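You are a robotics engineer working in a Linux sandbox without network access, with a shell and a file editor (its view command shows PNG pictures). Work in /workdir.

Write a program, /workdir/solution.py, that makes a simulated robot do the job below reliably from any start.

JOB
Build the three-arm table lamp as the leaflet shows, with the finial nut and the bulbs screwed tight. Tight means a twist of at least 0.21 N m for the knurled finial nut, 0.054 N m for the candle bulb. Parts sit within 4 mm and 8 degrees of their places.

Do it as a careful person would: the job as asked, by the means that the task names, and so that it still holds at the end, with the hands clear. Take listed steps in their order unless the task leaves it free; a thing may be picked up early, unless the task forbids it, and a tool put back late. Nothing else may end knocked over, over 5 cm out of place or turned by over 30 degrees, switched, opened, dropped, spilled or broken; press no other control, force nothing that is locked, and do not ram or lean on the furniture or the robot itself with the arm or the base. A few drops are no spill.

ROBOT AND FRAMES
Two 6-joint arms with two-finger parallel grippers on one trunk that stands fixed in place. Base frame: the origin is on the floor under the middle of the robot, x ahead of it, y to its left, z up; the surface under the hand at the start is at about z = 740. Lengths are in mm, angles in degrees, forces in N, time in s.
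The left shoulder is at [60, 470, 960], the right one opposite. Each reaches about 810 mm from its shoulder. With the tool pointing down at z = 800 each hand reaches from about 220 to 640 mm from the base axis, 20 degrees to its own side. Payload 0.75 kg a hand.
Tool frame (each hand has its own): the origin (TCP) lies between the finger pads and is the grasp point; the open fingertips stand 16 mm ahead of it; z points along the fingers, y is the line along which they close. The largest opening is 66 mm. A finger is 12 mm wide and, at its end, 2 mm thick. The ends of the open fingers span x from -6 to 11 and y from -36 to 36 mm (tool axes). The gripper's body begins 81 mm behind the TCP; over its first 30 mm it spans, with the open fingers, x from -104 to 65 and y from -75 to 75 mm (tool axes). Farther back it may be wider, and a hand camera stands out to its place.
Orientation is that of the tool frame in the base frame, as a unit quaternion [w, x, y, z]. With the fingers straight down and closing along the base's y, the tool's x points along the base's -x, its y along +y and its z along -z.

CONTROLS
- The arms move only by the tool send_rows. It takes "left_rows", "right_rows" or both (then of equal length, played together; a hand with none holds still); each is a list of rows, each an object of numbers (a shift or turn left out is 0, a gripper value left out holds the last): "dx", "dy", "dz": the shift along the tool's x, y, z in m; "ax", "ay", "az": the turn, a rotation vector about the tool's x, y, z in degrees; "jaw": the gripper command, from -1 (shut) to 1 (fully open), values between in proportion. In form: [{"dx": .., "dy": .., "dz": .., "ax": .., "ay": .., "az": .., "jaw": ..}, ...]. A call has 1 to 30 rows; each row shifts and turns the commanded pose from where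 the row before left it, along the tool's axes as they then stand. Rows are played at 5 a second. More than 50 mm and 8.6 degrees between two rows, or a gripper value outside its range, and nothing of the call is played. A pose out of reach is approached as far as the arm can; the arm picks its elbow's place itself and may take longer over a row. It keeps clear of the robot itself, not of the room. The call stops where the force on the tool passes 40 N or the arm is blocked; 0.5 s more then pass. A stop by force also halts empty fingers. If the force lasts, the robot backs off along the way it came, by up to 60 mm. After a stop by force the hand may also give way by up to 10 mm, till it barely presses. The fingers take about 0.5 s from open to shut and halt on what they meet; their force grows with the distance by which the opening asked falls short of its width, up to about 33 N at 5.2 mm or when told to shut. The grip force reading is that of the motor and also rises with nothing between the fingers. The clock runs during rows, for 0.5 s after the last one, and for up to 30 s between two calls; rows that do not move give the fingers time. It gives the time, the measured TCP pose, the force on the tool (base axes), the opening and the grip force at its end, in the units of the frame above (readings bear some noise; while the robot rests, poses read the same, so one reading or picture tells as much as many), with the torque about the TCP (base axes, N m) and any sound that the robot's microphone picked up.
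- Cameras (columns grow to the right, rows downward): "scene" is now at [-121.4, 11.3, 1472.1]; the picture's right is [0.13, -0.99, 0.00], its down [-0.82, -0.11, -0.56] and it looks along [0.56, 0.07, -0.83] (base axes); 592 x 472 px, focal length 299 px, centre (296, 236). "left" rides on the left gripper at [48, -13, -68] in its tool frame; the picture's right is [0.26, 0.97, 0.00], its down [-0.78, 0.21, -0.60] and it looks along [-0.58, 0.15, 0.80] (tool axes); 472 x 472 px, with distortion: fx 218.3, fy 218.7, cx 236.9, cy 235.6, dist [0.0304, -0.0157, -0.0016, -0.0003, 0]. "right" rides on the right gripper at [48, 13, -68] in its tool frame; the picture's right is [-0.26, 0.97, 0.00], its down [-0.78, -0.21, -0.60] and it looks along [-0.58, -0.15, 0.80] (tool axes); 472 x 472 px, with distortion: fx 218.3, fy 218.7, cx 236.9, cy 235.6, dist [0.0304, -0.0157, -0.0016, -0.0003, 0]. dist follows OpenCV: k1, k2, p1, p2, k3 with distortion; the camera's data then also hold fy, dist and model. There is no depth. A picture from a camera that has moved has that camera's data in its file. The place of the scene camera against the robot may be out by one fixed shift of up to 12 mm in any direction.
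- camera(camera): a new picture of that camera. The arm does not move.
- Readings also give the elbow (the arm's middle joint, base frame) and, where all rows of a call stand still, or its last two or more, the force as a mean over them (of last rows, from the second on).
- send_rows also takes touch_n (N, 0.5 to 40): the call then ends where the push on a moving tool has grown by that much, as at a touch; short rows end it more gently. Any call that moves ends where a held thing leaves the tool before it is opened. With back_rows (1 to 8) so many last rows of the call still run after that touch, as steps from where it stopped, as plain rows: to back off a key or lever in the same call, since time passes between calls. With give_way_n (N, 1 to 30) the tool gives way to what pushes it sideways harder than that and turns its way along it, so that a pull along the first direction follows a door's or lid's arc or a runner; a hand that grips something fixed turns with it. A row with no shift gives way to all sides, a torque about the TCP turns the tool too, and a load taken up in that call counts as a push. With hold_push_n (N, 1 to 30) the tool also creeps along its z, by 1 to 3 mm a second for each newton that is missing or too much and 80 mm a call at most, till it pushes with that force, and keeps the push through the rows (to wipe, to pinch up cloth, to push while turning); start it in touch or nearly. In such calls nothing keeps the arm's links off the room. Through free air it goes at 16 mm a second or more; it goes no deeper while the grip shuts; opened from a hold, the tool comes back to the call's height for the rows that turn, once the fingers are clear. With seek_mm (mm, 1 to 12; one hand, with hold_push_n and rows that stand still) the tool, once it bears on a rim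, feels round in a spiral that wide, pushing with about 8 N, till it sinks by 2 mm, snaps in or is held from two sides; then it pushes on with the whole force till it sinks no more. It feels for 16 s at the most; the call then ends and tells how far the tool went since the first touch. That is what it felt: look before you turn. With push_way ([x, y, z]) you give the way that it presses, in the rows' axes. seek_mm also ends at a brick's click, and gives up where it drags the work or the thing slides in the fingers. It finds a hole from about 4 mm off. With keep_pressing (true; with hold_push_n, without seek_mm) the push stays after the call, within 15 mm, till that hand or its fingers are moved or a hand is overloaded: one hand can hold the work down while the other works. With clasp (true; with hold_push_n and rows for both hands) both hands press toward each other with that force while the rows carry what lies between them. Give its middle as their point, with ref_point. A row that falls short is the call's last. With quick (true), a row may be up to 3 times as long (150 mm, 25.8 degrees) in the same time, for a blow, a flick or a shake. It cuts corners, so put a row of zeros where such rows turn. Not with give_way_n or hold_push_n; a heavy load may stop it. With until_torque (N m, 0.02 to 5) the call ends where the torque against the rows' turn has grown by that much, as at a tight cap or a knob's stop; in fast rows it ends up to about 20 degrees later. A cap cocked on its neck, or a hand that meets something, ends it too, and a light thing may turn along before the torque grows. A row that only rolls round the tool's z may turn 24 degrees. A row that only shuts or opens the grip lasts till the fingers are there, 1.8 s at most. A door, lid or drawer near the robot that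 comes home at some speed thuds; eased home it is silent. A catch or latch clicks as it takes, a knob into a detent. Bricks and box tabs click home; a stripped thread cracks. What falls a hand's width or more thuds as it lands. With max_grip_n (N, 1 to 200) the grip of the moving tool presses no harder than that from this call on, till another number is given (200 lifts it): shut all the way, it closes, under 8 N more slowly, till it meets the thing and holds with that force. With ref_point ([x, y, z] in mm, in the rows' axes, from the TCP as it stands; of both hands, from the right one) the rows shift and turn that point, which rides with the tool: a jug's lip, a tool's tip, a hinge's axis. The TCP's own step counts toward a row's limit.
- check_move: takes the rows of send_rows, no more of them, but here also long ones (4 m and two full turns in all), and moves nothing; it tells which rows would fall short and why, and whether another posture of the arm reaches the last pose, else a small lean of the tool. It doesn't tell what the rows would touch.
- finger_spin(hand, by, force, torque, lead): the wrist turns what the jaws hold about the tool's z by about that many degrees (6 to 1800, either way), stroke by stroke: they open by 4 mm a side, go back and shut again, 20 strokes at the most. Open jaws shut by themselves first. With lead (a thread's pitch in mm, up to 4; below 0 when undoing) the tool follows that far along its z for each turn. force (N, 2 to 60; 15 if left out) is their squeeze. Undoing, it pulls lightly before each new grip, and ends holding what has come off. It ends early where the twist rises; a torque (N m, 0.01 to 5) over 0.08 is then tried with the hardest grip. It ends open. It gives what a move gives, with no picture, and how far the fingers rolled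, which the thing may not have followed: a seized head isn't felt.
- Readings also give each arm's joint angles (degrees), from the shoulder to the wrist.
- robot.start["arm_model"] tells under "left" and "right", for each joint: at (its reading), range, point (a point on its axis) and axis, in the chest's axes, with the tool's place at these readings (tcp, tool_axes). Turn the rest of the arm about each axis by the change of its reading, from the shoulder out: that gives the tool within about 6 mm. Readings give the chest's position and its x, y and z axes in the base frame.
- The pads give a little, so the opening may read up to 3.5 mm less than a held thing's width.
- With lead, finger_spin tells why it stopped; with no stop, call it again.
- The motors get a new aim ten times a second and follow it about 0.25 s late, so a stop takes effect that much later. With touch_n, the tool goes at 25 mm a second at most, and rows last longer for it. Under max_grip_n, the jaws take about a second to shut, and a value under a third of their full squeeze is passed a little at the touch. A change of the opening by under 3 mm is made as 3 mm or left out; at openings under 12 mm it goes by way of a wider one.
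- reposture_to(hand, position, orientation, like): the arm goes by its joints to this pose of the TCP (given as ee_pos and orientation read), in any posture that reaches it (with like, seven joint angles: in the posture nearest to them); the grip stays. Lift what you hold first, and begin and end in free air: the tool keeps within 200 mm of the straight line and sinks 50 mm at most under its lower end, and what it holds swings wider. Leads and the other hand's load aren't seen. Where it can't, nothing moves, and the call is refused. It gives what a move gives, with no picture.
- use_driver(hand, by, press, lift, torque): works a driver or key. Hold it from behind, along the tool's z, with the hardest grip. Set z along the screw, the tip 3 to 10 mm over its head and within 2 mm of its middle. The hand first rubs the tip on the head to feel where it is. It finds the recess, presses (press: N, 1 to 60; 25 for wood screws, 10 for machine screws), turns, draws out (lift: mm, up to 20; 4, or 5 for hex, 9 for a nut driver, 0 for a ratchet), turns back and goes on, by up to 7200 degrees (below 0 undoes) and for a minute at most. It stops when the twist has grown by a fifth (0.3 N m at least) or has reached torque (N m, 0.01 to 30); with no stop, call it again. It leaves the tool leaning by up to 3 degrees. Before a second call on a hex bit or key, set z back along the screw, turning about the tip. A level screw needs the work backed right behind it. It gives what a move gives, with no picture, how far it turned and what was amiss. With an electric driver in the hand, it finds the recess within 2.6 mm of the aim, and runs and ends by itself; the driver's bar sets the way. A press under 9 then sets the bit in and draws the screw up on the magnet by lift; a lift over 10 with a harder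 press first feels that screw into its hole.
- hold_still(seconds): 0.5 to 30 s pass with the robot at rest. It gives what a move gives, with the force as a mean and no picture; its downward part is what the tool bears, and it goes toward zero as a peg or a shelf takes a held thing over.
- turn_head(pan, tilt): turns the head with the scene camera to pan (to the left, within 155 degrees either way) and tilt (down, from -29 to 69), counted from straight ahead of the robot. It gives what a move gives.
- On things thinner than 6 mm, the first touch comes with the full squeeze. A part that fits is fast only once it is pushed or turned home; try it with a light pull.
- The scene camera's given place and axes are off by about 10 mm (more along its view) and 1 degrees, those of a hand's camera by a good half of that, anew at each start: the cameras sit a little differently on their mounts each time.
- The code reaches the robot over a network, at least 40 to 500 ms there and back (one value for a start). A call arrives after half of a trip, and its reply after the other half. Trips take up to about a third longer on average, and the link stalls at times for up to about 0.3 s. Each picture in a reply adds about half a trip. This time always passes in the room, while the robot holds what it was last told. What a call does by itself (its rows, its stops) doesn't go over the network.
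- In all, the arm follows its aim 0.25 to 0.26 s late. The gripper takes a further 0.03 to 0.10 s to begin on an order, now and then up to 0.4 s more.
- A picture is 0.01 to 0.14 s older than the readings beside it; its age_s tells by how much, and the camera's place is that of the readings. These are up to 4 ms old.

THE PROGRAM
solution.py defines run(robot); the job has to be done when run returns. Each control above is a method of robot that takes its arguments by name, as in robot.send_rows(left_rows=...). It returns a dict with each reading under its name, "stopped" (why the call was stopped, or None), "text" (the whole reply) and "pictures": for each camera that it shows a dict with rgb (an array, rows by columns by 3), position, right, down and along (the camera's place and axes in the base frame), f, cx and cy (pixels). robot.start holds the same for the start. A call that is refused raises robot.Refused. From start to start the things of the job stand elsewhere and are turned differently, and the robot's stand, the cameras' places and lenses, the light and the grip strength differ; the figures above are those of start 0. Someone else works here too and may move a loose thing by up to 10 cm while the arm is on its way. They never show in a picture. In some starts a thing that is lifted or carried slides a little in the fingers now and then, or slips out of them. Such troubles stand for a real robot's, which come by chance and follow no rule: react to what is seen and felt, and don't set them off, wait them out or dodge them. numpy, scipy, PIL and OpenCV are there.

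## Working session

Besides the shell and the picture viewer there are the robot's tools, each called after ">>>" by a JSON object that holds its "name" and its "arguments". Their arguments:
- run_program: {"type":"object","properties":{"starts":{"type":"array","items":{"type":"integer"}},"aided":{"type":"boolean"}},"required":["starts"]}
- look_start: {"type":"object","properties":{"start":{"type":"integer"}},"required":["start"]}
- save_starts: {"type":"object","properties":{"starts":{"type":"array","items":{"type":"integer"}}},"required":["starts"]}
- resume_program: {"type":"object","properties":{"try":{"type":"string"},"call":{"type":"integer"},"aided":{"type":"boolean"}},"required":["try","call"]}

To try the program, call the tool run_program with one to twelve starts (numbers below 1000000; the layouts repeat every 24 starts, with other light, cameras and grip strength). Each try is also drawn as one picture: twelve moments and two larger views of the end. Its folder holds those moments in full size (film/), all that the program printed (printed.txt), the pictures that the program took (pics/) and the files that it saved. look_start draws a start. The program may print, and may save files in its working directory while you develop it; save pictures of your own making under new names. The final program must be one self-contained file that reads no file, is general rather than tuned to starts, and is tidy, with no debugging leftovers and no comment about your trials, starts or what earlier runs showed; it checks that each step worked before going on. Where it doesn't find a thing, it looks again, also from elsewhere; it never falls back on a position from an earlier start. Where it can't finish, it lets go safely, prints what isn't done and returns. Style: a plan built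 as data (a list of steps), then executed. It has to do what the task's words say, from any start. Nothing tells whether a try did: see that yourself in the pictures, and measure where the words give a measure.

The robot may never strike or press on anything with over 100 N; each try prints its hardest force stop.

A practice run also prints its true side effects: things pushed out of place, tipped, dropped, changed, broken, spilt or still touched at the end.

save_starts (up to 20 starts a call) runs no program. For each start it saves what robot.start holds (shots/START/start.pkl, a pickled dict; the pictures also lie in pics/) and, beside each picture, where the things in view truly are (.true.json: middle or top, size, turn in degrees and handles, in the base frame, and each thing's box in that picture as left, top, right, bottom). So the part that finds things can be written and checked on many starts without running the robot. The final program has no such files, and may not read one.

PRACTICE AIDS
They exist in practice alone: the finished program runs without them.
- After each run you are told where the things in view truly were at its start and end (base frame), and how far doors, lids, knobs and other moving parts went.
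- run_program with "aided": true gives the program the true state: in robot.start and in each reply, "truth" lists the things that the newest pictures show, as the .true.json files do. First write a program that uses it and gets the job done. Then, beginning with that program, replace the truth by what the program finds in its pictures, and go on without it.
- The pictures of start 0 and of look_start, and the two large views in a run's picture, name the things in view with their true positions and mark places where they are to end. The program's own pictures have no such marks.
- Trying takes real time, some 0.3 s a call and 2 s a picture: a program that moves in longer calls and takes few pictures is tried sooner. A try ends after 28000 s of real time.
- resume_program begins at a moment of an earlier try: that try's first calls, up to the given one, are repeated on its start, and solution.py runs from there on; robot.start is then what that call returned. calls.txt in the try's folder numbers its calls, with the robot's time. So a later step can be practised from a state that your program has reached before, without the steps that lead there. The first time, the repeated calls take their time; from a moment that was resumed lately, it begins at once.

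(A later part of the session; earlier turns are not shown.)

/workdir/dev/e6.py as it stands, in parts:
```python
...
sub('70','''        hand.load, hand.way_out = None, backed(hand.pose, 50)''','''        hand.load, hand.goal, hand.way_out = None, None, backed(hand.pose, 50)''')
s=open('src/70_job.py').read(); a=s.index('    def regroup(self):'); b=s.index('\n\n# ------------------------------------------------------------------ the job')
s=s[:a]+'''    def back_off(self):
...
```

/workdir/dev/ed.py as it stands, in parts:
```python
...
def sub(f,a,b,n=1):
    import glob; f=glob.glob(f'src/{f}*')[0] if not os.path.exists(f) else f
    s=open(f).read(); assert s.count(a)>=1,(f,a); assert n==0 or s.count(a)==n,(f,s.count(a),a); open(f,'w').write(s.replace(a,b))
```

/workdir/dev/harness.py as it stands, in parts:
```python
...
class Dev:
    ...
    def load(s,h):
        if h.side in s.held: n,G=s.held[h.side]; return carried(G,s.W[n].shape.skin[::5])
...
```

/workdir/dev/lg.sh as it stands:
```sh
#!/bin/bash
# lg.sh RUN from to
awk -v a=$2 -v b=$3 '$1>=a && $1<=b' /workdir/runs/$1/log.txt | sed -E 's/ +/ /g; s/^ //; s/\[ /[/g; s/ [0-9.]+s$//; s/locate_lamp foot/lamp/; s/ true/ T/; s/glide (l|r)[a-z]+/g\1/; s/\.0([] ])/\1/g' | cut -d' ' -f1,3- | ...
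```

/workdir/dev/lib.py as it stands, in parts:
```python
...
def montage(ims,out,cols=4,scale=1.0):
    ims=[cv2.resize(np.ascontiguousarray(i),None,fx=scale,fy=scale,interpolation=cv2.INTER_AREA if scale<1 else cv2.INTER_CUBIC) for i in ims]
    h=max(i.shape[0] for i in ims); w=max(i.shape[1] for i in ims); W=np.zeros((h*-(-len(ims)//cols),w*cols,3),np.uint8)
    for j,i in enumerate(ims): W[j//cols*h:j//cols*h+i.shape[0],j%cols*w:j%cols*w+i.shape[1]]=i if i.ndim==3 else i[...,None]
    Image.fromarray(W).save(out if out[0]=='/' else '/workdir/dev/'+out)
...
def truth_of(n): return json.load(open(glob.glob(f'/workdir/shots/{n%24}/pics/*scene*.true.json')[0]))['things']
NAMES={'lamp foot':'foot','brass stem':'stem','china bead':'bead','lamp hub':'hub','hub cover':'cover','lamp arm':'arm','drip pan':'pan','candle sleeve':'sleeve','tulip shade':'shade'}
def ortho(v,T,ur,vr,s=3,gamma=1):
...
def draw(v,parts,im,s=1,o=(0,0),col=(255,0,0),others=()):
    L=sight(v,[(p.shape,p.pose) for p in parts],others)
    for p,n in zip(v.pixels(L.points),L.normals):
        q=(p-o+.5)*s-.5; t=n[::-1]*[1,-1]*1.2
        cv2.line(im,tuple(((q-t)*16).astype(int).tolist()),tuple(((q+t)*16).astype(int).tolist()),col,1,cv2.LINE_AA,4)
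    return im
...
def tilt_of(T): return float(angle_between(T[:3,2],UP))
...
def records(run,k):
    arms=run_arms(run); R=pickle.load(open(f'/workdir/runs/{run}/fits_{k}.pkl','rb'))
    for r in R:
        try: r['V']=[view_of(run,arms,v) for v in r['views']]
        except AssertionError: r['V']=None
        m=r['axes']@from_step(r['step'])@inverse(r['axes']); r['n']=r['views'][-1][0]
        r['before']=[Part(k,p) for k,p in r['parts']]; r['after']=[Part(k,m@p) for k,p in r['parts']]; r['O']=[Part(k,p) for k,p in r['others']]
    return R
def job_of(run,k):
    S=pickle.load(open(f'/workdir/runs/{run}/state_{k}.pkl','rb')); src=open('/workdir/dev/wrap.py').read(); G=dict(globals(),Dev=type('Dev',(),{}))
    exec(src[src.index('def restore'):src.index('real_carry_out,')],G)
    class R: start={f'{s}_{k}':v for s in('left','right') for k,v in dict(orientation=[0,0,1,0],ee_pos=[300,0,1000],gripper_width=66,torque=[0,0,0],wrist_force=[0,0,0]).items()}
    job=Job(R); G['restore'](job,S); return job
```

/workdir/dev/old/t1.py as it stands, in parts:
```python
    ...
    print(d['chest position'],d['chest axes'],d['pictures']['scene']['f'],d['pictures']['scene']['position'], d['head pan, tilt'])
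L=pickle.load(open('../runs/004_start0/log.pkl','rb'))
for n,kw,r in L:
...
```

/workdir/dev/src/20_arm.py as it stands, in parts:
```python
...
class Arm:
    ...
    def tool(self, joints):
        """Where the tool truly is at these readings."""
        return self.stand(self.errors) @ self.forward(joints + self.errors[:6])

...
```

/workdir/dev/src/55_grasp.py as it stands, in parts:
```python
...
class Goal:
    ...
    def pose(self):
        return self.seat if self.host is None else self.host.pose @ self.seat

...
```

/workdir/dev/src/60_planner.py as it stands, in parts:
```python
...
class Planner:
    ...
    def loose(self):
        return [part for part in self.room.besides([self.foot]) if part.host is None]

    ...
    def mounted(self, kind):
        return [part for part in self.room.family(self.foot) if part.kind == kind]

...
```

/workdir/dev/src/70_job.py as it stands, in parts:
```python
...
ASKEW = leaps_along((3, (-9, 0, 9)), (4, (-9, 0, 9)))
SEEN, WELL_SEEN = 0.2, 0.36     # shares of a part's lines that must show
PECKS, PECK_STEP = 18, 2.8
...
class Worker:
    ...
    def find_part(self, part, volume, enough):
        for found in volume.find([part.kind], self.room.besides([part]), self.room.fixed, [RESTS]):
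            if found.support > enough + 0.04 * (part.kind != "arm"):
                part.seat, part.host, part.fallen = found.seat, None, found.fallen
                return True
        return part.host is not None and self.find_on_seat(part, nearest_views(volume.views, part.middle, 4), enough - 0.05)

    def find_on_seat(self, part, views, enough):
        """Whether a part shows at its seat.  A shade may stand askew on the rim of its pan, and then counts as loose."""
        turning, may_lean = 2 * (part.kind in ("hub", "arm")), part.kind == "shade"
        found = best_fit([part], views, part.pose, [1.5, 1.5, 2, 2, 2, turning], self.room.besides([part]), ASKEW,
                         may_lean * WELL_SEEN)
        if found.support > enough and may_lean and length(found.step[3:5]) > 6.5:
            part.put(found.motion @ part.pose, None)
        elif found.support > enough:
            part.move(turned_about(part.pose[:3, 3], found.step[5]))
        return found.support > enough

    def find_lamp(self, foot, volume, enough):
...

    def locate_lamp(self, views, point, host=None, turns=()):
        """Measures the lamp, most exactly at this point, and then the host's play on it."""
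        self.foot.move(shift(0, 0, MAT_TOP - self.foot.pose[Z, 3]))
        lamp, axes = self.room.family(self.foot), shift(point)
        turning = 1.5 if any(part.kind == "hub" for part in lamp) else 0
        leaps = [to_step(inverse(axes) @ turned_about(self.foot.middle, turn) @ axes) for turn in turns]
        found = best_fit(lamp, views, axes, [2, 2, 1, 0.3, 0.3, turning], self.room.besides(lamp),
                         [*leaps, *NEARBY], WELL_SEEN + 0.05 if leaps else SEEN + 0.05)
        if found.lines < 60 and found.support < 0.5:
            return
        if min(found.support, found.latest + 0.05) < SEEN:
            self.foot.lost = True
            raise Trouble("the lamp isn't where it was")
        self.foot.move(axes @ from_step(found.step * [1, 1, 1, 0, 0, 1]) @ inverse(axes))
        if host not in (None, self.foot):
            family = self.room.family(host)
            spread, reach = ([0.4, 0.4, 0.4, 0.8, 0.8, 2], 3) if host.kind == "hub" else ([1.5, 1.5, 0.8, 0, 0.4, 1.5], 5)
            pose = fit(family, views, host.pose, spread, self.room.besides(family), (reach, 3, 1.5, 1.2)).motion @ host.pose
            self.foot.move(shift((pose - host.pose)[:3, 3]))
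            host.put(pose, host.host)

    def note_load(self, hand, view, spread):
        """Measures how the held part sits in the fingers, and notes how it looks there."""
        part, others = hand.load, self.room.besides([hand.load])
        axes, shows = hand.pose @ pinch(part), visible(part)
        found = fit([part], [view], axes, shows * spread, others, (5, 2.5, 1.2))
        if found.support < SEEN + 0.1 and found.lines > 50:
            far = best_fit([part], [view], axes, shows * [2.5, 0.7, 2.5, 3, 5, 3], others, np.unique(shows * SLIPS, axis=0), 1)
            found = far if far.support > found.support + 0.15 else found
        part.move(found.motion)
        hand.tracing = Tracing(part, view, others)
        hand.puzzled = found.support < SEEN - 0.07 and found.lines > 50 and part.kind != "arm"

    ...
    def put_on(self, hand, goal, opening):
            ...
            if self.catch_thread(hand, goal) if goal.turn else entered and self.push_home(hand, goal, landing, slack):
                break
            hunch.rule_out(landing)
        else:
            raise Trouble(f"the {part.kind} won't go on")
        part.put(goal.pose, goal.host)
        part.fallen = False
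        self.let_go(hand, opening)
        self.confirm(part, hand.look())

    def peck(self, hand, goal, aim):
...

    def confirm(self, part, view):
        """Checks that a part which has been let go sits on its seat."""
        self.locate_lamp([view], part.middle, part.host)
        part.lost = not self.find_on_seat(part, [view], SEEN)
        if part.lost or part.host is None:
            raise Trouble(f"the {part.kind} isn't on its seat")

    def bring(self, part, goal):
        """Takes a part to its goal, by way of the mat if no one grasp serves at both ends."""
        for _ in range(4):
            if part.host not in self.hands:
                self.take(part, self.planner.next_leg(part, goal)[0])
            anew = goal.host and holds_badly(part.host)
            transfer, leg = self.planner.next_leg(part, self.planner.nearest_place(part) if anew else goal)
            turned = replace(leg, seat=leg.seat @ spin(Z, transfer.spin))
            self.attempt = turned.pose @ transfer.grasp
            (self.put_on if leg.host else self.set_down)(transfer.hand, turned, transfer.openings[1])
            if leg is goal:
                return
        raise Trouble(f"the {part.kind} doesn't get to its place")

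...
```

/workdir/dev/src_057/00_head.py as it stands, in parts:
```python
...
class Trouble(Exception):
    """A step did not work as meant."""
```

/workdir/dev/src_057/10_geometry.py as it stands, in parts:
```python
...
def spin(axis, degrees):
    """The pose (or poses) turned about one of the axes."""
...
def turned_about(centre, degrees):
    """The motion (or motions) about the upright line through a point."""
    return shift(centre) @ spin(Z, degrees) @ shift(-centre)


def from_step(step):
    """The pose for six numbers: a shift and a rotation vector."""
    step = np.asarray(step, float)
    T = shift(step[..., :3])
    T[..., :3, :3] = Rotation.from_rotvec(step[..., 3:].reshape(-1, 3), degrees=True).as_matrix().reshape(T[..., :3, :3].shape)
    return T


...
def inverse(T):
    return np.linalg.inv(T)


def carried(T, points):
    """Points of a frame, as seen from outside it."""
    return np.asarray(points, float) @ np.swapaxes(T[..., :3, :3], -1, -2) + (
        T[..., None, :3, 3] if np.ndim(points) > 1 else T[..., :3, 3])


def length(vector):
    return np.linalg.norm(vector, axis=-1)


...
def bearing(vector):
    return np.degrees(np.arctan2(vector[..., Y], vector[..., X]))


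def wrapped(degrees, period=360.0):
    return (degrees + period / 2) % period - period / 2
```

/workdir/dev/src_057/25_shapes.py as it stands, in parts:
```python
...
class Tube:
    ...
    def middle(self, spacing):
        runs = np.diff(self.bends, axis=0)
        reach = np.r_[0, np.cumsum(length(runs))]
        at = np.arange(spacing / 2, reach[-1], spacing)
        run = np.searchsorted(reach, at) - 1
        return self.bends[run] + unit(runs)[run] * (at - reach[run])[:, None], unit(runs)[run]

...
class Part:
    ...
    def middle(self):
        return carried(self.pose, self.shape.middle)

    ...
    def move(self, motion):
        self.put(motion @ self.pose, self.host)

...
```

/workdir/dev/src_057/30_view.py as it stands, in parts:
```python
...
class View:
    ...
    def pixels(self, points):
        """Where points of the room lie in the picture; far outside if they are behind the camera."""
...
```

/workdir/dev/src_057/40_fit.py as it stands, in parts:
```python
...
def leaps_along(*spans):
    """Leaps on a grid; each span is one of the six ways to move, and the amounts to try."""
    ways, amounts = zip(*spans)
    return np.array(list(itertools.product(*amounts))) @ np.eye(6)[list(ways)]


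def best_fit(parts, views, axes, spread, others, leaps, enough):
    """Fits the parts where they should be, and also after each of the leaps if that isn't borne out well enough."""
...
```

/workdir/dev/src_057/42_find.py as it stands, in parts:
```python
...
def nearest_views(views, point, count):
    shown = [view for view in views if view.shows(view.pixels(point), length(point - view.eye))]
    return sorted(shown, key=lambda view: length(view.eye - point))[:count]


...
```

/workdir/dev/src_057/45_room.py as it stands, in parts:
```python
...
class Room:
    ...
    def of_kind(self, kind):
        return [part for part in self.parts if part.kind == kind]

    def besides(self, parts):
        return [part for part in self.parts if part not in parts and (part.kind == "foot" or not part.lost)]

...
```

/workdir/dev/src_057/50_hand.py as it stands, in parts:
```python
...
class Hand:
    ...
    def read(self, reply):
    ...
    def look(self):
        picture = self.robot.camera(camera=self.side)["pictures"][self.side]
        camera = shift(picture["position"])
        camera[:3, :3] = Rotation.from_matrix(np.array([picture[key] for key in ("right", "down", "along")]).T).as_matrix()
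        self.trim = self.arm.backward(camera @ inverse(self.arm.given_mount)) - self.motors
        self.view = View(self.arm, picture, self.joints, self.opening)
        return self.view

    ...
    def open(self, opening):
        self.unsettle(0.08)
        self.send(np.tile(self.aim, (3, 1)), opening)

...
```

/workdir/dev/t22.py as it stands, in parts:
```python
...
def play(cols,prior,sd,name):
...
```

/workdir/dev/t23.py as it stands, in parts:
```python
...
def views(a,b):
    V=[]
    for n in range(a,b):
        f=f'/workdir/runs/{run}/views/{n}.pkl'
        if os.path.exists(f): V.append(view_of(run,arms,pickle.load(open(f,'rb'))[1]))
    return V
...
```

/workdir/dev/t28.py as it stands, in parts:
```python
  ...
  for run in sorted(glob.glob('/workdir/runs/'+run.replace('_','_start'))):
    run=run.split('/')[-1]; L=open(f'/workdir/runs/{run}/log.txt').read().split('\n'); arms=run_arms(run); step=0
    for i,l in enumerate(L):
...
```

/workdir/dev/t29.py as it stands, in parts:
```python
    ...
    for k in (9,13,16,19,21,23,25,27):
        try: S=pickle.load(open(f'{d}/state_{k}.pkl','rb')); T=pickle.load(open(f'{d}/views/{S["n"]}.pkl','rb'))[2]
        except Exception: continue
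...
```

```bash
cd /workdir/dev; export OPENBLAS_NUM_THREADS=1; cat > e12.py <<'E'
exec(open('ed.py').read())
sub('70','''SEEN, WELL_SEEN =''','''SWIVELS = leaps_along((5, (-10, -5, 5, 10)))
SEEN, WELL_SEEN =''')
sub('70','''        self.foot.move(axes @ from_step(found.step * [1, 1, 1, 0, 0, 1]) @ inverse(axes))
''','''        self.foot.move(axes @ from_step(found.step * [1, 1, 1, 0, 0, 1]) @ inverse(axes))
        if found.support < WELL_SEEN + 0.1 and len(self.planner.mounted("arm")) == 3:
            self.locate_arms(views[-1:])
''')
sub('70','''    def note_load(self, hand, view, spread):''','''    def locate_arms(self, views):
        """Measures how each arm stands within its play.  What they have all turned by, the hub has."""
        hub, arms = self.planner.mounted("hub")[0], self.planner.mounted("arm")
        for arm in arms:
            family = self.room.family(arm)
            found = best_fit(family, views, arm.pose, [0.8, 0.3, 1, 0, 0, 2], self.room.besides(family), SWIVELS, WELL_SEEN)
            if found.support > WELL_SEEN and found.lines > 60:
                arm.seat = arm.seat @ spin(Z, found.step[5])
        turn = np.mean([wrapped(bearing(arm.seat[:3, X]), 120) for arm in arms])
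        hub.seat = hub.seat @ spin(Z, turn)
        for arm in arms:
            arm.seat = arm.seat @ spin(Z, -turn * SOCKET_SHARE)

    def note_load(self, hand, view, spread):''')
sub('70','-turn * SOCKET_SHARE','-turn * (1 + HOLE / SOCKET)')
sub('70','''        return part.host is not None and self.find_on_seat(part, nearest_views(volume.views, part.middle, 4), enough - 0.05)

    def find_on_seat(self, part, views, enough):
        """Whether a part shows at its seat.  A shade may stand askew on the rim of its pan, and then counts as loose."""
''','''        return part.host is not None and self.find_on_seat(part, nearest_views(volume.views, part.middle, 4), enough - 0.05)

    def find_on_seat(self, part, views, enough):
        """Whether a part shows at its seat.  A shade that several pictures show askew on its pan counts as loose."""
        self.locate_lamp(views[::-1], part.middle, part.host)
''')
sub('70','''        if found.support > enough and may_lean and length(found.step[3:5]) > 6.5:
            part.put(found.motion @ part.pose, None)
        elif found.support > enough:
            part.move(turned_about(part.pose[:3, 3], found.step[5]))
        return found.support > enough
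''','''        askew = may_lean and length(found.step[3:5]) > 6.5
        if found.support < enough or askew and len(views) == 1:
            return False
        if askew:
            part.put(found.motion @ part.pose, None)
        else:
            part.move(turned_about(part.pose[:3, 3], found.step[5]))
        return True
''')
sub('70','''        self.confirm(part, hand.look())
''','''        part.lost = not self.find_on_seat(part, [hand.look()], SEEN)
        if part.lost:
            raise Trouble(f"the {part.kind} isn't seen on its seat")
''')
s=open('src/70_job.py').read(); a=s.index('    def confirm('); b=s.index('    def bring('); open('src/70_job.py','w').write(s[:a]+s[b:])
E
python3 e12.py; cat > t30.py <<'E'
# replays locate_lamp through steps: t30.py RUN first last [old]
import sys
from lib import *
run=sys.argv[1].replace('_','_start'); job=job_of(run,int(sys.argv[2]))
if len(sys.argv)>4: job.locate_arms=lambda v:None
bes=job.room.besides; extra=[]; job.room.besides=lambda ps:[p for p in bes(ps) if p.host is not None or p is job.foot]+extra
for k in range(int(sys.argv[2]),int(sys.argv[3])+1):
    R=records(run,k); out=[]
    for i,r in enumerate(R):
        if r['who']=='locate_lamp' and r['parts'][0][0]=='foot':
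            nx=R[i+1] if i+1<len(R) else r; arms=job.planner.mounted('arm'); pt=r['axes'][:3,3]
            host=min(arms,key=lambda a:length(carried(a.pose,np.array([SOCKET,0,0]))[:2]-pt[:2])) if nx['parts'][0][0]=='arm' else None
            fam=job.room.family(job.foot)
            if len(r['parts'])>len(fam):
                kind=[x for x in Counter(k_ for k_,_ in r['parts'])-Counter(p.kind for p in fam)][0]; p=[q for q in job.room.of_kind(kind) if q not in fam][0]; p.seat,p.host=MOUNTS[kind].seat,host or job.foot
            for p in job.planner.mounted('bulb'):
                z=min((T for k_,T in r['parts'] if k_=='bulb'),key=lambda T:length(T[:2,3]-p.pose[:2,3])); A=min((T for k_,T in r['parts'] if k_=='arm'),key=lambda T:length(carried(T,np.array([SOCKET,0,0]))[:2]-z[:2,3])); p.seat=inverse(A)@z
            extra[:]=[]
            for o in r['O']:
                if length(o.middle-r['V'][-1].tool[:3,3])<60 and o.middle[2]>850: h=type('H',(),dict(arm=r['V'][-1].arm,pose=r['V'][-1].tool))(); extra.append(Part(o.kind,inverse(h.pose)@o.pose,h))
            try: job.locate_lamp(r['V'],pt,host,turns=(-20,-10) if k in(20,22,24) else ())
            except Trouble: out.append('LOST')
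            A=[t for t in r['truth'] if t['name']=='lamp arm']; key=[x for x in A[0] if 'turn' in x or 'yaw' in x][0]
            e=[int(round(min((wrapped(bearing(a.pose[:3,0])-t[key]) for t in A),key=abs))) for a in arms]
            s=fit(job.room.family(job.foot),r['V'][-1:],job.foot.pose,[.3,.3,.5,.3,.3,.1],extra,(2,1.2)).support
            out.append(f"{r['n']} {r['latest'] if 'latest' in r else r['support']:.2f}>{s:.2f} {e}".replace(', ',','))
    print(k,' | '.join(out[-5:]))
E
python3 t30.py 057_44 25 25; time python3 t30.py 057_44 13 25;  python3 t30.py 057_44 13 25 old | tail -4
```

```text
25 1141 0.25>0.27 [0,2,-3] | 1144 0.26>0.39 [0,1,-1] | 1146 0.32>0.37 [0,2,-1] | 1160 0.34>0.33 [-1,1,0]
13 666 0.42>0.34 [0,-1,0] | 669 0.47>0.19 [0,-1,0] | 671 0.47>0.17 [0,0,0] | 683 0.56>0.34 [0,1,0]
14 697 0.27>0.27 [-2,0,-1] | 700 0.40>0.29 [-1,1,0] | 702 0.39>0.32 [-1,2,1] | 714 0.54>0.40 [-1,1,1]
15 727 0.53>0.46 [-1,1,1] | 730 0.43>0.27 [-1,1,1] | 732 0.44>0.27 [-1,1,1] | 744 0.39>0.34 [0,2,2]
16 758 0.46>0.38 [-1,1,1] | 761 0.51>0.28 [-1,1,1] | 763 0.52>0.27 [-1,1,1] | 775 0.57>0.40 [-2,1,0]
17 788 0.37>0.36 [-1,1,1] | 791 0.40>0.35 [-1,1,1] | 793 0.42>0.34 [-1,2,0] | 813 0.47>0.42 [-1,1,0]
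18 847 0.54>0.51 [-1,2,1] | 850 0.42>0.38 [0,-1,1] | 852 0.42>0.35 [1,0,1] | 864 0.41>0.40 [-1,0,0]
19 878 0.52>0.46 [-1,0,0] | 881 0.55>0.40 [-2,1,1] | 883 0.54>0.39 [-2,2,1] | 892 0.51>0.38 [-1,3,3]
20 897 0.36>0.29 [-2,2,0] | 911 0.38>0.30 [-2,3,0] | 923 0.35>0.30 [-2,4,0] | 937 0.38>0.30 [-2,5,1] | 949 0.31>0.41 [-1,1,1]
21 964 0.58>0.57 [-1,1,1] | 967 0.59>0.55 [0,1,1] | 969 0.54>0.53 [0,2,2] | 980 0.48>0.41 [-1,1,0]
22 985 0.38>0.35 [0,0,1] | 998 0.37>0.39 [0,0,1] | 1012 0.39>0.39 [1,1,1] | 1025 0.39>0.40 [1,1,1] | 1036 0.49>0.38 [-2,-1,1]
23 1053 0.35>0.34 [-2,0,2] | 1056 0.36>0.40 [-2,0,1] | 1058 0.35>0.43 [0,0,0] | 1068 0.38>0.34 [0,0,0]
24 1073 0.41>0.37 [1,1,0] | 1087 0.45>0.36 [0,1,-1] | 1101 0.45>0.38 [1,0,-3] | 1113 0.46>0.37 [0,0,-4] | 1127 0.45>0.41 [-2,0,-6]
25 1141 0.25>0.42 [-1,1,0] | 1144 0.26>0.43 [0,1,0] | 1146 0.32>0.41 [0,1,0] | 1160 0.34>0.35 [0,1,1]
22 985 0.38>0.37 [-4,3,1] | 998 0.37>0.38 [-4,3,1] | 1012 0.39>0.39 [-3,4,1] | 1025 0.39>0.40 [-3,4,1] | 1036 0.49>0.40 [-6,1,1]
23 1053 0.35>0.33 [-7,0,0] | 1056 0.36>0.40 [-7,0,0] | 1058 0.35>0.35 [-8,0,0] | 1068 0.38>0.32 [-8,0,0]
24 1073 0.41>0.34 [-8,1,0] | 1087 0.45>0.40 [-10,0,-2] | 1101 0.45>0.43 [-12,0,-5] | 1113 0.46>0.43 [-14,-1,-6] | 1127 0.45>0.45 [-15,0,-8]
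25 1141 0.25>0.22 [-14,1,-7] | 1144 0.26>0.30 [-11,5,-3] | 1146 0.32>0.30 [-10,6,-3] | 1160 0.34>0.23 [-8,8,0]
real	0m54.073s
user	0m53.094s
sys	0m0.666s
```

```bash
cd /workdir/dev; export OPENBLAS_NUM_THREADS=1; (python3 t30.py 056_36 13 27 | cut -c1-150 | tail -6) & (python3 t30.py 057_50 13 27 | cut -c1-150| tail -6); wait; ./lg.sh 057_start52 48 66 | cut -c1-200; grep -H "NOTE\|left the fingers\|STOPPED" ../runs/05[367]_*/log.txt | sed 's/..\/runs\///; s/\/log.txt//; s/ \+/ /g' | cut -c1-170
```

```text
22 799 0.51>0.50 [0,-1,0] | 813 0.48>0.49 [-1,-3,0] | 825 0.51>0.50 [-2,-3,0] | 839 0.51>0.50 [-3,-5,0] | 852 0.36>0.39 [-2,-3,1]
23 868 0.58>0.56 [0,-2,1] | 871 0.50>0.45 [0,-2,1] | 873 0.50>0.42 [0,-2,1] | 883 0.43>0.40 [0,-2,1]
24 888 0.50>0.50 [0,-2,1] | 900 0.49>0.48 [0,-3,-1] | 913 0.48>0.48 [0,-4,-2] | 925 0.48>0.47 [0,-5,-3] | 936 0.45>0.52 [0,-1,-5]
25 951 0.40>0.51 [0,0,-1] | 954 0.47>0.53 [0,-1,-1] | 956 0.46>0.52 [1,-1,0] | 969 0.39>0.44 [0,-2,0]
26 983 0.49>0.52 [0,-1,1] | 986 0.46>0.57 [0,-1,1] | 988 0.48>0.60 [0,-1,1] | 1002 0.42>0.42 [2,-1,2]
27 1015 0.43>0.41 [1,-2,0] | 1018 0.47>0.45 [1,0,0] | 1020 0.48>0.46 [1,0,0] | 1034 0.43>0.43 [1,-1,0]
22 824 0.43>0.42 [-1,1,2] | 838 0.46>0.46 [-1,0,1] | 852 0.44>0.43 [-1,0,2] | 865 0.41>0.42 [-1,0,2] | 878 0.38>0.50 [-1,1,2]
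23 891 0.37>0.38 [-1,0,2] | 894 0.37>0.36 [-1,0,2] | 896 0.37>0.35 [-1,0,3] | 906 0.36>0.35 [-2,0,2]
24 911 0.41>0.41 [0,1,1] | 923 0.42>0.43 [0,0,2] | 936 0.40>0.44 [0,0,1] | 950 0.42>0.44 [0,-1,2] | 962 0.41>0.44 [0,1,1]
25 998 0.52>0.52 [1,1,2] | 1001 0.46>0.50 [1,0,2] | 1003 0.47>0.51 [1,0,2] | 1017 0.43>0.45 [2,-1,3]
26 1031 0.48>0.49 [2,0,3] | 1034 0.48>0.53 [2,-1,2] | 1036 0.49>0.55 [2,0,2] | 1049 0.44>0.47 [3,0,3]
27 1063 0.48>0.50 [1,0,3] | 1066 0.48>0.49 [1,0,3] | 1068 0.48>0.51 [1,0,3] | 1082 0.47>0.47 [-2,-1,3]
48 found foot:0.71 bead:0.56 arm:0.49 arm:0.48 arm:0.43 cover:0.82 sleeve:0.77 sleeve:0.72 hub:0.71 pan:0.71 sleeve:0.71 stem:0.70 pan:0.66 nut:0.66 bulb:0.65 bulb:0.65 b
48 STEP 1 mount stem cpu 35
48 plan stem loose [459.7 -201.6 767.2] -> [470.1 -97.2 785.1] right lean 45 camera down cost 43 [48 56]
49 swing left 1 [308.7 482.1 1081] [-1 -22 108 0 94 0] miss [0.4 1.7 -1.7]
50 swing right 1 [413 -189.3 822] [55 26 118 -78 42 129] miss [0.7 5.2 1.9]
51 locate stem [0.8 0.5 0.3 -0 0 -0] sup 0.51/0.51 n163 T [452 -204 767] tilt 0 relerr [1.3 0.1 0.3]
52 gr [436.1 -196.9 795.9] miss [-1.4 0.7 0.5] 0.4 F [-3.2 -2.9 1.7] w 48.0
53 locate stem [-0.1 0.1 0.2 -0 0 0] sup 0.47/0.42 n327 T [452 -204 767] tilt 0 relerr [1.1 0.2 0.2]
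54 gr [450.5 -197.1 780.1] miss [-0.8 2.6 -1] 0.3 F [-3.3 -3.6 2.6] w 48.0
55 locate stem [-0.2 -0.1 0.4 -0 0 0] sup 0.44/0.38 n475 T [452 -204 767] tilt 0 relerr [0.9 0.1 0.4]
56 gr [457.5 -199.7 775.5] miss [-0.6 1.1 1.2] 0.4 F [-4.5 -2.2 2.7] w 48.0
57 shut right F [-2.2 -1.4 2.1] w 40.1 32.9
58 note_load stem [-0.4 -0.2 -0 -0.1 -0.2 0.1] sup 0.32/0.32 n135 T [453 -202 767] tilt 1 relerr [0.8 0.1 0.8]
58 kept stem 0.86 165
59 gr [457.5 -200.3 817] miss [-1.5 -2 -3.3] 0.6 F [2 2.3 -5] w 39.8
60 kept stem 0.94 165
60 plan stem held [459.3 -200.7 809.6] -> [470.1 -97.2 785.1] right lean 45 camera down cost 31 [0 56]
61 STOPPED stopped in row 13 (right hand): the held thing left the tool; the commanded pose is now the measured one
61 TROUBLE the right hand was stopped: stopped in row 13 (right hand): the held thing left the tool; the commanded pose is now the measured one
61 SEARCH stem [470.2 -97.2 803.1]
62 swing right 1 [458.6 -116.8 961.5] [38 18 90 14 47 152] miss [-1.1 -1.4 5.2]
64 swing right 1 [397 -140.7 936.6] [45 24 80 -2 78 18] miss [0.9 -0.8 -2.4]
66 swing right 1 [469.2 -181.8 939.7] [35 30 70 -2 82 -51] miss [-1 0.9 0.7]
053_start12: 227 466 STOPPED stopped in row 14 (right hand): the held thing left the tool; the commanded pose is now the measured one
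053_start18: 129 293 STOPPED stopped in row 13 (left hand): the held thing left the tool; the commanded pose is now the measured one
053_start18: 553 1162 STOPPED stopped in row 5 (left hand): the held thing left the tool; the commanded pose is now the measured one
053_start27: 620 1444 NOTE right hand out of reach, approached as far as the arm can row 2 (row 2: the arm would meet the robot's body; short by 5.0 mm and 0.0 degrees)
053_start27: 622 1446 NOTE right hand out of reach, approached as far as the arm can row 5 (row 5: the arm would meet the robot's body; short by 5.0 mm and 0.0 degrees)
056_start35: 102 224 STOPPED stopped in row 23 (left hand): the held thing left the tool; the commanded pose is now the measured one
056_start35: 161 335 STOPPED stopped in row 7 (left hand): the held thing left the tool; the commanded pose is now the measured one
056_start35:1201 2618 STOPPED stopped in row 7 (left hand): the held thing left the tool; the commanded pose is now the measured one
056_start36: 543 1090 STOPPED stopped in row 25 (left hand): the held thing left the tool; the commanded pose is now the measured one
056_start43:1078 2298 STOPPED stopped in row 11 (left hand): the held thing left the tool; the commanded pose is now the measured one
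057_start46: 247 564 STOPPED stopped in row 12 (left hand): the held thing left the tool; the commanded pose is now the measured one
057_start46: 425 917 STOPPED stopped in row 10 (right hand): the held thing left the tool; the commanded pose is now the measured one
057_start49: 248 489 STOPPED stopped in row 9 (left hand): the held thing left the tool; the commanded pose is now the measured one
057_start52: 61 145 STOPPED stopped in row 13 (right hand): the held thing left the tool; the commanded pose is now the measured one
```

```bash
cd /workdir/dev; python3 - <<'E'
import glob,re,collections
C=collections.defaultdict(list)
for d in sorted(glob.glob('/workdir/runs/05[67]_start*')):
    n=0;first=None
    for l in open(d+'/log.txt'):
        w=l.split()
        if len(w)>3 and w[2]=='PECK':
            n+=1; kind=w[3]; first=first or w[0]; last=re.sub(' +',' ',l.split(kind)[1]).strip()
        elif len(w)>3 and n and w[2] in('STEP','plan'):
            C[kind].append((n,d[-11:].replace('_start','_'),first,last)); n=0;first=None
for k,v in C.items():
    print(k,sorted(collections.Counter(x[0] for x in v).items()))
    for x in v:
        if x[0]>=4: print('    ',*x)
E
./lg.sh 057_start44 311 345 | cut -c1-125
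```

```text
stem [(1, 17), (2, 5), (3, 1)]
bead [(1, 12), (2, 3), (3, 1), (4, 2), (5, 2), (7, 1), (8, 1), (12, 1)]
     12 056_34 106 [-0.8 -2.5] [-0.6 -1.2 -4.5] True
     5 056_40 106 [-1.8 -1.2] [-0.6 -0.2 -4.8] True
     4 056_42 108 [-1.2 -0.2] [-1.7 -0.2 -8.1] True
     8 057_45 106 [ 0.0 -2.2] [-0.2 -0.3 -4.7] True
     4 057_46 109 [ 1.0 -0.8] [ 0.3 -0.5 -7.5] True
     5 057_48 104 [-1.0 0.5] [-1.8 0.2 -4.9] True
     7 057_49 112 [ 0.2 -1.5] [ 0.1 -0.5 -5.3] True
hub [(1, 14), (2, 7), (3, 1), (4, 1)]
     4 056_37 259 [-1.5 0.2] [-0.9 0.2 -7.6] True
arm [(1, 60), (2, 6), (18, 1)]
     18 057_45 327 [ 1.5 -2.8] [-0.6 1.0 -3.1] False
cover [(1, 18), (3, 3), (4, 1), (18, 1)]
     18 057_44 334 [-0.2 -1.8] [ 1.5 -2.7 1.9] False
     4 057_48 369 [-0.5 0.2] [ 1.3 0.5 -5.1] True
nut [(1, 21), (2, 1)]
pan [(1, 55), (2, 10), (4, 1)]
     4 056_37 592 [1.5 0.5] [ 0.2 1.4 -5.9] True
sleeve [(1, 58), (2, 5), (3, 3)]
bulb [(1, 60)]
shade [(1, 48), (2, 3), (3, 1), (18, 1)]
     18 056_39 1046 [4.0 3.8] [ 4.9 4.3 -5.5] True
311 lamp [1.2 0.7 0.6 0.8 -0.8 0.5] sup 0.44/0.44 n750 T [376 41 829] tilt 0 err [1.8 -1.8 1.1]
311 locate_lamp hub [-0.1 0.5 0.6 1.9 -0.6 -0.3] sup 0.43/0.43 n581 T [376 41 864] tilt 0 relerr [2.8 1.7 0.6]
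311 find_on_seat arm [0.7 -0.1 -0.9 0.6 3.3 0] sup 0.51/0.51 n235 T [395 -21 882] tilt 2 relerr [2.4 1.2 0.1]
311 STEP 9 face_arms cpu 65
311 STEP 10 mount cover cpu 65
311 plan cover loose [366.2 169.2 755.9] -> [376.4 38.7 886.2] left lean 0 camera up cost 4 [63 63]
312 swing right 1 [304 -471.1 1077] [-1 -22 109 1 94 -1] miss [0.3 -3.2 -5.4]
313 swing left 1 [367.1 172.9 834.8] [44 25 100 -1 56 133] miss [0.9 0.4 2.9]
314 locate cover [0.2 0.3 -0 0 -0 0] sup 0.53/0.53 n107 T [363 171 756] tilt 0 relerr [2.9 0.8 -1.2]
315 gl [367.7 172.4 797.8] miss [1.3 -0.4 0.8] 0.6 F [1.2 -2 2.3] w 62.9
316 locate cover [0 -0 -0.1 -0 -0 0] sup 0.49/0.45 n212 T [363 171 756] tilt 0 relerr [2.9 0.8 -1.3]
317 gl [366.2 173 777.4] miss [-0.2 0.2 0.4] 0.2 F [0.1 -1.2 1.9] w 62.9
318 locate cover [-0.1 0 0.1 -0.1 -0 0] sup 0.45/0.39 n315 T [363 171 756] tilt 0 relerr [2.8 0.8 -1]
319 gl [366.3 172.5 766.7] miss [-0 -0.2 -0.4] 0.2 F [1 -0.8 2.2] w 62.9
320 shut left F [-1.3 -0.8 6.7] w 45.3 33.1
321 note_load cover [0.1 -0.2 0.1 -0.1 -0 -0] sup 0.39/0.39 n82 T [363 171 756] tilt 0 relerr [2.5 0.8 -1.2]
321 kept cover 0.93 105
322 gl [365 173.6 808.1] miss [-0.6 0.5 -2.5] 0.4 F [-0.8 1 -4.7] w 45.3
323 kept cover 0.84 105
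323 plan cover held [365 170.1 798.5] -> [376.4 38.7 886.2] left lean 0 camera up cost 2 [0 63]
325 swing left 3 [332.8 -9.5 958] [61 45 40 -1 97 -18] miss [-0.5 -0.6 -0.8]
326 kept cover 0.94 105
326 lamp [-1.1 -0.2 -1.4 0.6 -1.2 -0.1] sup 0.44/0.44 n739 T [376 41 829] tilt 0 err [1.1 -1.7 -1.4]
327 gl [375.2 33.9 954.1] miss [-1 -1 2] 0.2 F [8 -10.9 1] w 45.3
328 gl [375.9 35.5 936.2] miss [-0.3 0.5 -1] 0.2 F [-0.8 0.7 0.7] w 45.3
329 kept cover 0.92 105
329 lamp [0.3 -0.3 -1.6 0.8 -1.1 -0.1] sup 0.43/0.43 n1508 T [376 41 829] tilt 0 err [1.2 -1.7 -1.5]
330 gl [376.3 35.4 928.6] miss [-0.2 0.8 -0.3] 0.1 F [-1.5 0.1 1] w 45.3
331 kept cover 0.93 105
331 lamp [-0.5 0 -0.7 0.8 -1.2 0.1] sup 0.43/0.41 n1486 T [376 41 829] tilt 0 err [0.9 -1.8 -0.7]
332 gl [376.4 34.9 926.3] miss [0.4 0.2 0.3] 0.2 F [0.4 -0.6 2.5] w 45.3
333 gl [376.4 34.9 926] miss [0.4 0.2 2.8] 0.2 F [0.7 0.8 8.9] w 45.3
334 gl [376.6 34.5 926] miss [0.6 -0.2 5.6] 0.3 F [0.7 -0.5 12] w 45.3
334 PECK cover [0 0] [0.7 -0.3 1.1] False
335 gl [375.6 35 939.3] miss [0.1 -0.4 1.4] 0.2 F [1 -0.2 -4.2] w 45.3
336 gl [375.9 35.8 927.5] miss [0.4 0.4 -2.3] 0.4 F [-2.1 3 0] w 45.3
337 gl [375.1 35 926.6] miss [-0.4 -0.4 1.8] 0.2 F [8.2 -10.9 0] w 45.3
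338 gl [375.1 34.8 926.1] miss [-0.4 -0.6 4.1] 0.3 F [6 -8.6 -0.1] w 45.3
339 gl [375.5 34.3 926] miss [0 -1.1 6.8] 0.5 F [-4.1 4.8 8.3] w 45.3
339 PECK cover [-0.5 0.8] [-0.4 -0.5 1.1] False
340 gl [375.6 36 938.8] miss [0.1 0.1 0.9] 0.4 F [0.8 -0.7 -4.7] w 45.3
341 gl [375.3 37.4 926] miss [-0.2 1.5 -3.8] 0.7 F [-4.8 7.2 -1.8] w 45.3
342 gl [375.5 35.6 925.9] miss [0 -0.3 2.6] 0.4 F [9 -10 0.7] w 45.3
343 gl [375.4 35.4 925.9] miss [-0.1 -0.5 5.4] 0.5 F [-2.4 2.9 7.2] w 45.3
344 gl [375.6 35.1 925.9] miss [0.1 -0.8 8.2] 0.5 F [-1.7 0.8 12.4] w 45.3
344 PECK cover [-0.5 1.2] [-0.3 0.3 1] False
345 gl [375 35.9 938.6] miss [-0.2 -0.5 0.7] 0.3 F [0.1 -0.7 -3.4] w 45.3
```

```bash
cd /workdir/dev; export OPENBLAS_NUM_THREADS=1; cat > t31.py <<'E'
# zoom on the rod's top with the believed lines: t31.py RUN:n ...
import sys
from lib import *
ims=[]
for a in sys.argv[1:]:
    run,n=a.split(':'); n=int(n); run=run.replace('_','_start')
    steps=[int(l.split()[3]) for l in open(f'/workdir/runs/{run}/log.txt') if ' STEP ' in l and int(l.split()[0])<n]
    r=[r for r in records(run,steps[-1]) if r['n']==n and r['who']=='locate_lamp'][0]; v=r['V'][-1]
    c=v.pixels(r['axes'][:3,3]); R=60; s=3; o=c-R
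    im=cv2.warpAffine(np.clip((v.rgb/255)**.8*255,0,255).astype(np.uint8),np.array([[s,0,(.5-o[0])*s-.5],[0,s,(.5-o[1])*s-.5]]),(2*R*s,2*R*s),flags=cv2.INTER_CUBIC)
    held=[p for p in r['O'] if length(p.middle-v.tool[:3,3])<50]
    draw(v,r['after'],im,s,o,others=r['O']); draw(v,held,im,s,o,(0,0,255)) if held else 0
    cv2.putText(im,a,(4,16),0,.5,(255,255,0),1); ims.append(im)
montage(ims,'a.png',cols=min(4,len(ims)))
E
./lg.sh 057_start44 444 505 | grep "PECK\|plan\|lamp " | cut -c1-120; for s in 056_start34 057_start45 057_start49; do ./lg.sh $s 90 112 | grep "lamp \|PECK\|plan bead held" | cut -c1-110; done; python3 t31.py 057_44:326 057_44:329 057_44:331
```

```text
456 find_lamp foot [2.8 -0.3 0.4 0 -0 -0.8] sup 0.41/0.43 n3426 T [377 41 829] tilt 0 err [0.7 -2.6 0.1]
456 find_lamp foot [2.8 -0.3 0.5 0 -0 -0.8] sup 0.41/0.43 n3422 T [377 41 829] tilt 0 err [0.7 -2.7 0.2]
456 plan cover held [305.6 466.7 1073.3] -> [445 250 749] left lean 28 camera down cost 29 [0 63]
466 plan cover loose [444.6 248.8 755.8] -> [377.6 38.4 885.2] left lean 0 camera down cost 5 [63 63]
477 plan cover held [445.3 248.3 800] -> [377.6 38.4 885.2] left lean 0 camera up cost 0 [0 63]
479 lamp [-1.4 -1.1 -0.5 0.8 -0.9 0.3] sup 0.41/0.41 n686 T [377 41 829] tilt 0 err [0.6 -2.7 -0.5]
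482 lamp [-0.2 0.1 -0.4 0.8 -1.1 -0.1] sup 0.47/0.56 n1089 T [377 41 829] tilt 0 err [0.6 -2.5 -0.3]
484 lamp [0.1 -0.1 -0.3 0.8 -1.1 0.1] sup 0.47/0.57 n1064 T [377 41 829] tilt 0 err [0.7 -2.6 -0.3]
487 PECK cover [0 0] [-0.5 -0.1 1] False
493 PECK cover [0.8 -0.8] [2 -1.3 0.1] False
499 PECK cover [0 1] [3 1.9 -5.2] True
505 lamp [0.7 0.5 -0.7 0.7 -1 -0.2] sup 0.49/0.49 n562 T [377 40 829] tilt 0 err [0.9 -1.4 -0.7]
505 plan nut loose [536.8 248.6 765.4] -> [376.6 37.8 906.3] left lean 0 camera down cost 3 [44 44]
96 plan bead held [389 179.9 808.8] -> [513.4 51.4 820.8] left lean 22 camera down cost 1 [0 55.5]
98 lamp [0.8 0.4 -0.2 -0.2 0.2 -0] sup 0.57/0.57 n338 T [513 50 829] tilt 0 err [1 1.5 -0.2]
101 lamp [0.2 -0 -0.2 -0.2 0.2 -0] sup 0.57/0.56 n786 T [513 50 829] tilt 0 err [1.1 1.5 -0.2]
103 lamp [-0.2 -0.2 -0.3 -0.2 0.2 0] sup 0.59/0.58 n773 T [513 50 829] tilt 0 err [0.9 1.3 -0.3]
106 PECK bead [0 0] [0.8 -0.4 -1.2] False
110 PECK bead [-0.5 0.8] [-0.5 0.4 -8.6] True
96 plan bead held [409.1 125.5 809] -> [566.3 -48.4 820.8] right lean 37 camera up cost 1 [0 55.5]
98 lamp [-0.7 0.3 0 0 -0.1 -0] sup 0.58/0.58 n236 T [563 -50 829] tilt 0 err [2.8 1.9 0]
101 lamp [0.2 0 -0.2 0 -0.2 -0] sup 0.63/0.77 n333 T [563 -50 829] tilt 0 err [3 1.9 -0.2]
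103 lamp [0 -0.1 -0.2 0 -0.2 -0] sup 0.65/0.80 n334 T [563 -50 829] tilt 0 err [3 1.8 -0.2]
106 PECK bead [0 0] [-0.1 0.7 -1.1] False
111 PECK bead [-0.2 -1] [1.2 -0.3 0.8] False
90 lamp [-0.4 0.6 -0.2 -0.1 0.2 -0] sup 0.52/0.52 n491 T [460 -109 829] tilt 0 err [2.7 -0.7 -0.2]
101 plan bead held [321.7 -27.3 809.1] -> [462.6 -109.7 820.8] right lean 0 camera up cost 0 [0 55.5]
103 lamp [0.8 -0.1 -0.2 -0.1 0.2 -0] sup 0.61/0.61 n409 T [460 -109 829] tilt 0 err [3.1 -1 -0.2]
106 lamp [0 -0.2 -0.1 -0.2 0.3 0] sup 0.62/0.62 n862 T [460 -109 829] tilt 0 err [3 -1.3 -0.1]
108 lamp [0.1 0.3 -0 -0.2 0.3 -0] sup 0.62/0.63 n847 T [460 -109 829] tilt 0 err [3 -1.1 -0]
112 PECK bead [0 0] [0.4 0.1 -4.1] False
```

View /workdir/dev/a.png

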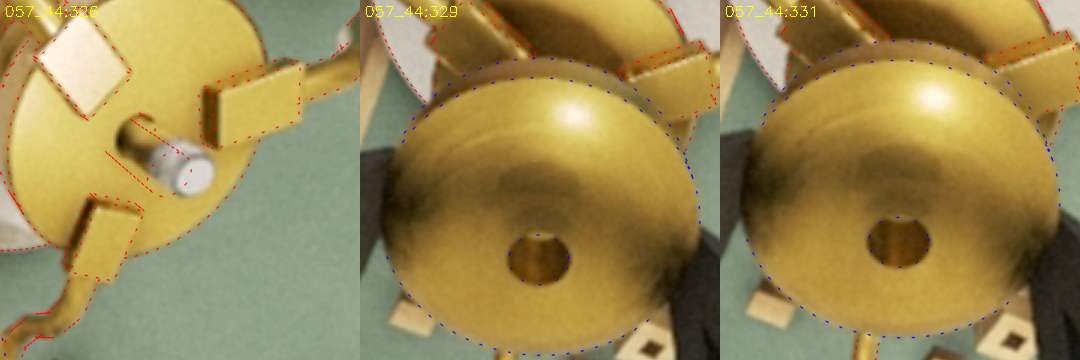

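```bash
cd /workdir/dev; export OPENBLAS_NUM_THREADS=1; python3 - <<'E'
from lib import *
for d in sorted(glob.glob('/workdir/runs/05[67]_start*')):
    out=d[-11:]
    for k in (6,7,8,10,27):
        try: P=pickle.load(open(f'{d}/state_{k}.pkl','rb'))['parts']
        except: continue
        h=[p for p in P if p[0]=='hub'][0][1]; out+=f' |{k} t{tilt_of(h):.1f} {h[:3,3].round(1)-[0,0,102]}'
        if k in(10,27): out+=' arms '+' '.join(f'{tilt_of(h@p[1]):.1f}' for p in P if p[0]=='arm')
    print(out.replace('[0. 0. 0.]','').replace('[-0.  0.  0.]','').replace('[ 0. -0.  0.]','').replace('[-0. -0.  0.]',''))
E
```

```text
056_start32 |6 t0.0  |7 t0.6  |8 t0.9  |10 t0.6  arms 0.6 0.6 0.6 |27 t0.6  arms 0.6 0.2 0.5
056_start33 |6 t0.0  |7 t1.1  |8 t2.8 [-0.2  0.5  0. ] |10 t0.6 [ 0.9 -1.1  0. ] arms 1.9 0.9 0.6 |27 t0.6 [ 0.9 -1.1  0. ] arms 1.1 0.4 0.8
056_start34 |6 t0.0  |7 t1.4  |8 t1.9 [0.4 0.1 0. ] |10 t0.8 [ 0.6 -0.2  0. ] arms 0.5 1.9 0.8 |27 t0.8 [ 0.6 -0.2  0. ] arms 0.3 0.7 0.9
056_start35 |6 t0.0  |7 t0.4  |8 t2.8  |10 t1.1  arms 1.1 1.1 1.1 |27 t1.1  arms 1.1 0.1 0.9
056_start36 |6 t0.0  |7 t0.9  |8 t2.1  |10 t1.2  arms 1.2 1.2 1.2 |27 t1.2  arms 0.6 1.3 0.8
056_start37 |6 t0.0  |7 t1.8  |8 t2.1  |10 t0.7  arms 0.7 0.7 0.7 |27 t0.7  arms 0.8 0.7 0.6
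056_start38 |6 t0.0  |7 t0.7  |8 t1.6  |10 t1.0  arms 1.0 1.0 1.0 |27 t1.0  arms 1.0 0.7 0.5
056_start39 |6 t0.0  |7 t0.2  |8 t2.2 [-0.2 -0.6  0. ] |10 t0.3 [-0.7  1.5  0. ] arms 0.8 0.9 0.6 |27 t0.3 [-0.7  1.5  0. ] arms 0.3 0.8 0.6
056_start40 |6 t0.0  |7 t1.2  |8 t2.1  |10 t0.8  arms 0.8 0.8 0.8 |27 t0.8  arms 1.0 0.6 0.7
056_start41 |6 t0.0  |7 t1.1  |8 t1.6  |10 t0.6 [ 0.7 -1.2  0. ] arms 0.6 0.4 0.7 |27 t0.6 [ 0.7 -1.2  0. ] arms 0.7 0.3 1.0
056_start42 |6 t0.0  |7 t1.2  |8 t1.9  |10 t1.2 [-1.3 -0.6  0. ] arms 1.2 1.2 1.1
056_start43 |6 t0.0  |7 t0.6  |8 t1.6  |10 t2.3  arms 2.3 2.3 2.3
057_start44 |6 t0.0  |7 t0.8  |8 t2.1  |10 t1.5 [3.4 0.9 0. ] arms 1.7 1.5 1.5
057_start45 |6 t0.0 
057_start46 |6 t0.0  |7 t1.2  |8 t1.9  |10 t0.3  arms 0.3 0.3 0.3 |27 t0.3  arms 0.3 0.2 0.5
057_start47 |6 t0.0  |7 t0.1  |8 t1.4  |10 t1.3  arms 1.3 1.3 1.3 |27 t1.3  arms 1.4 1.2 0.7
057_start48 |6 t0.0  |7 t0.8  |8 t1.4  |10 t2.6  arms 2.6 2.6 2.6
057_start49 |6 t0.0  |7 t1.1  |8 t2.0  |10 t0.4  arms 0.4 0.4 0.4 |27 t0.4  arms 0.3 0.4 1.1
057_start50 |6 t0.0  |7 t1.6  |8 t2.7  |10 t2.2  arms 2.3 2.2 2.3 |27 t2.2  arms 2.3 0.3 2.2
057_start51 |6 t0.0  |7 t1.0  |8 t2.0  |10 t0.6  arms 0.6 0.6 0.6 |27 t0.6  arms 0.8 0.4 0.7
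057_start52
057_start53 |6 t0.0  |7 t0.4  |8 t1.4  |10 t1.2  arms 1.3 1.2 1.2 |27 t1.2  arms 1.1 0.9 1.3
057_start54 |6 t0.0  |7 t1.2  |8 t1.7  |10 t1.8  arms 1.8 1.8 1.8
057_start55 |6 t0.0  |7 t1.2  |8 t2.2  |10 t0.5  arms 0.5 0.5 0.5 |27 t0.5  arms 0.2 0.8 0.3
```

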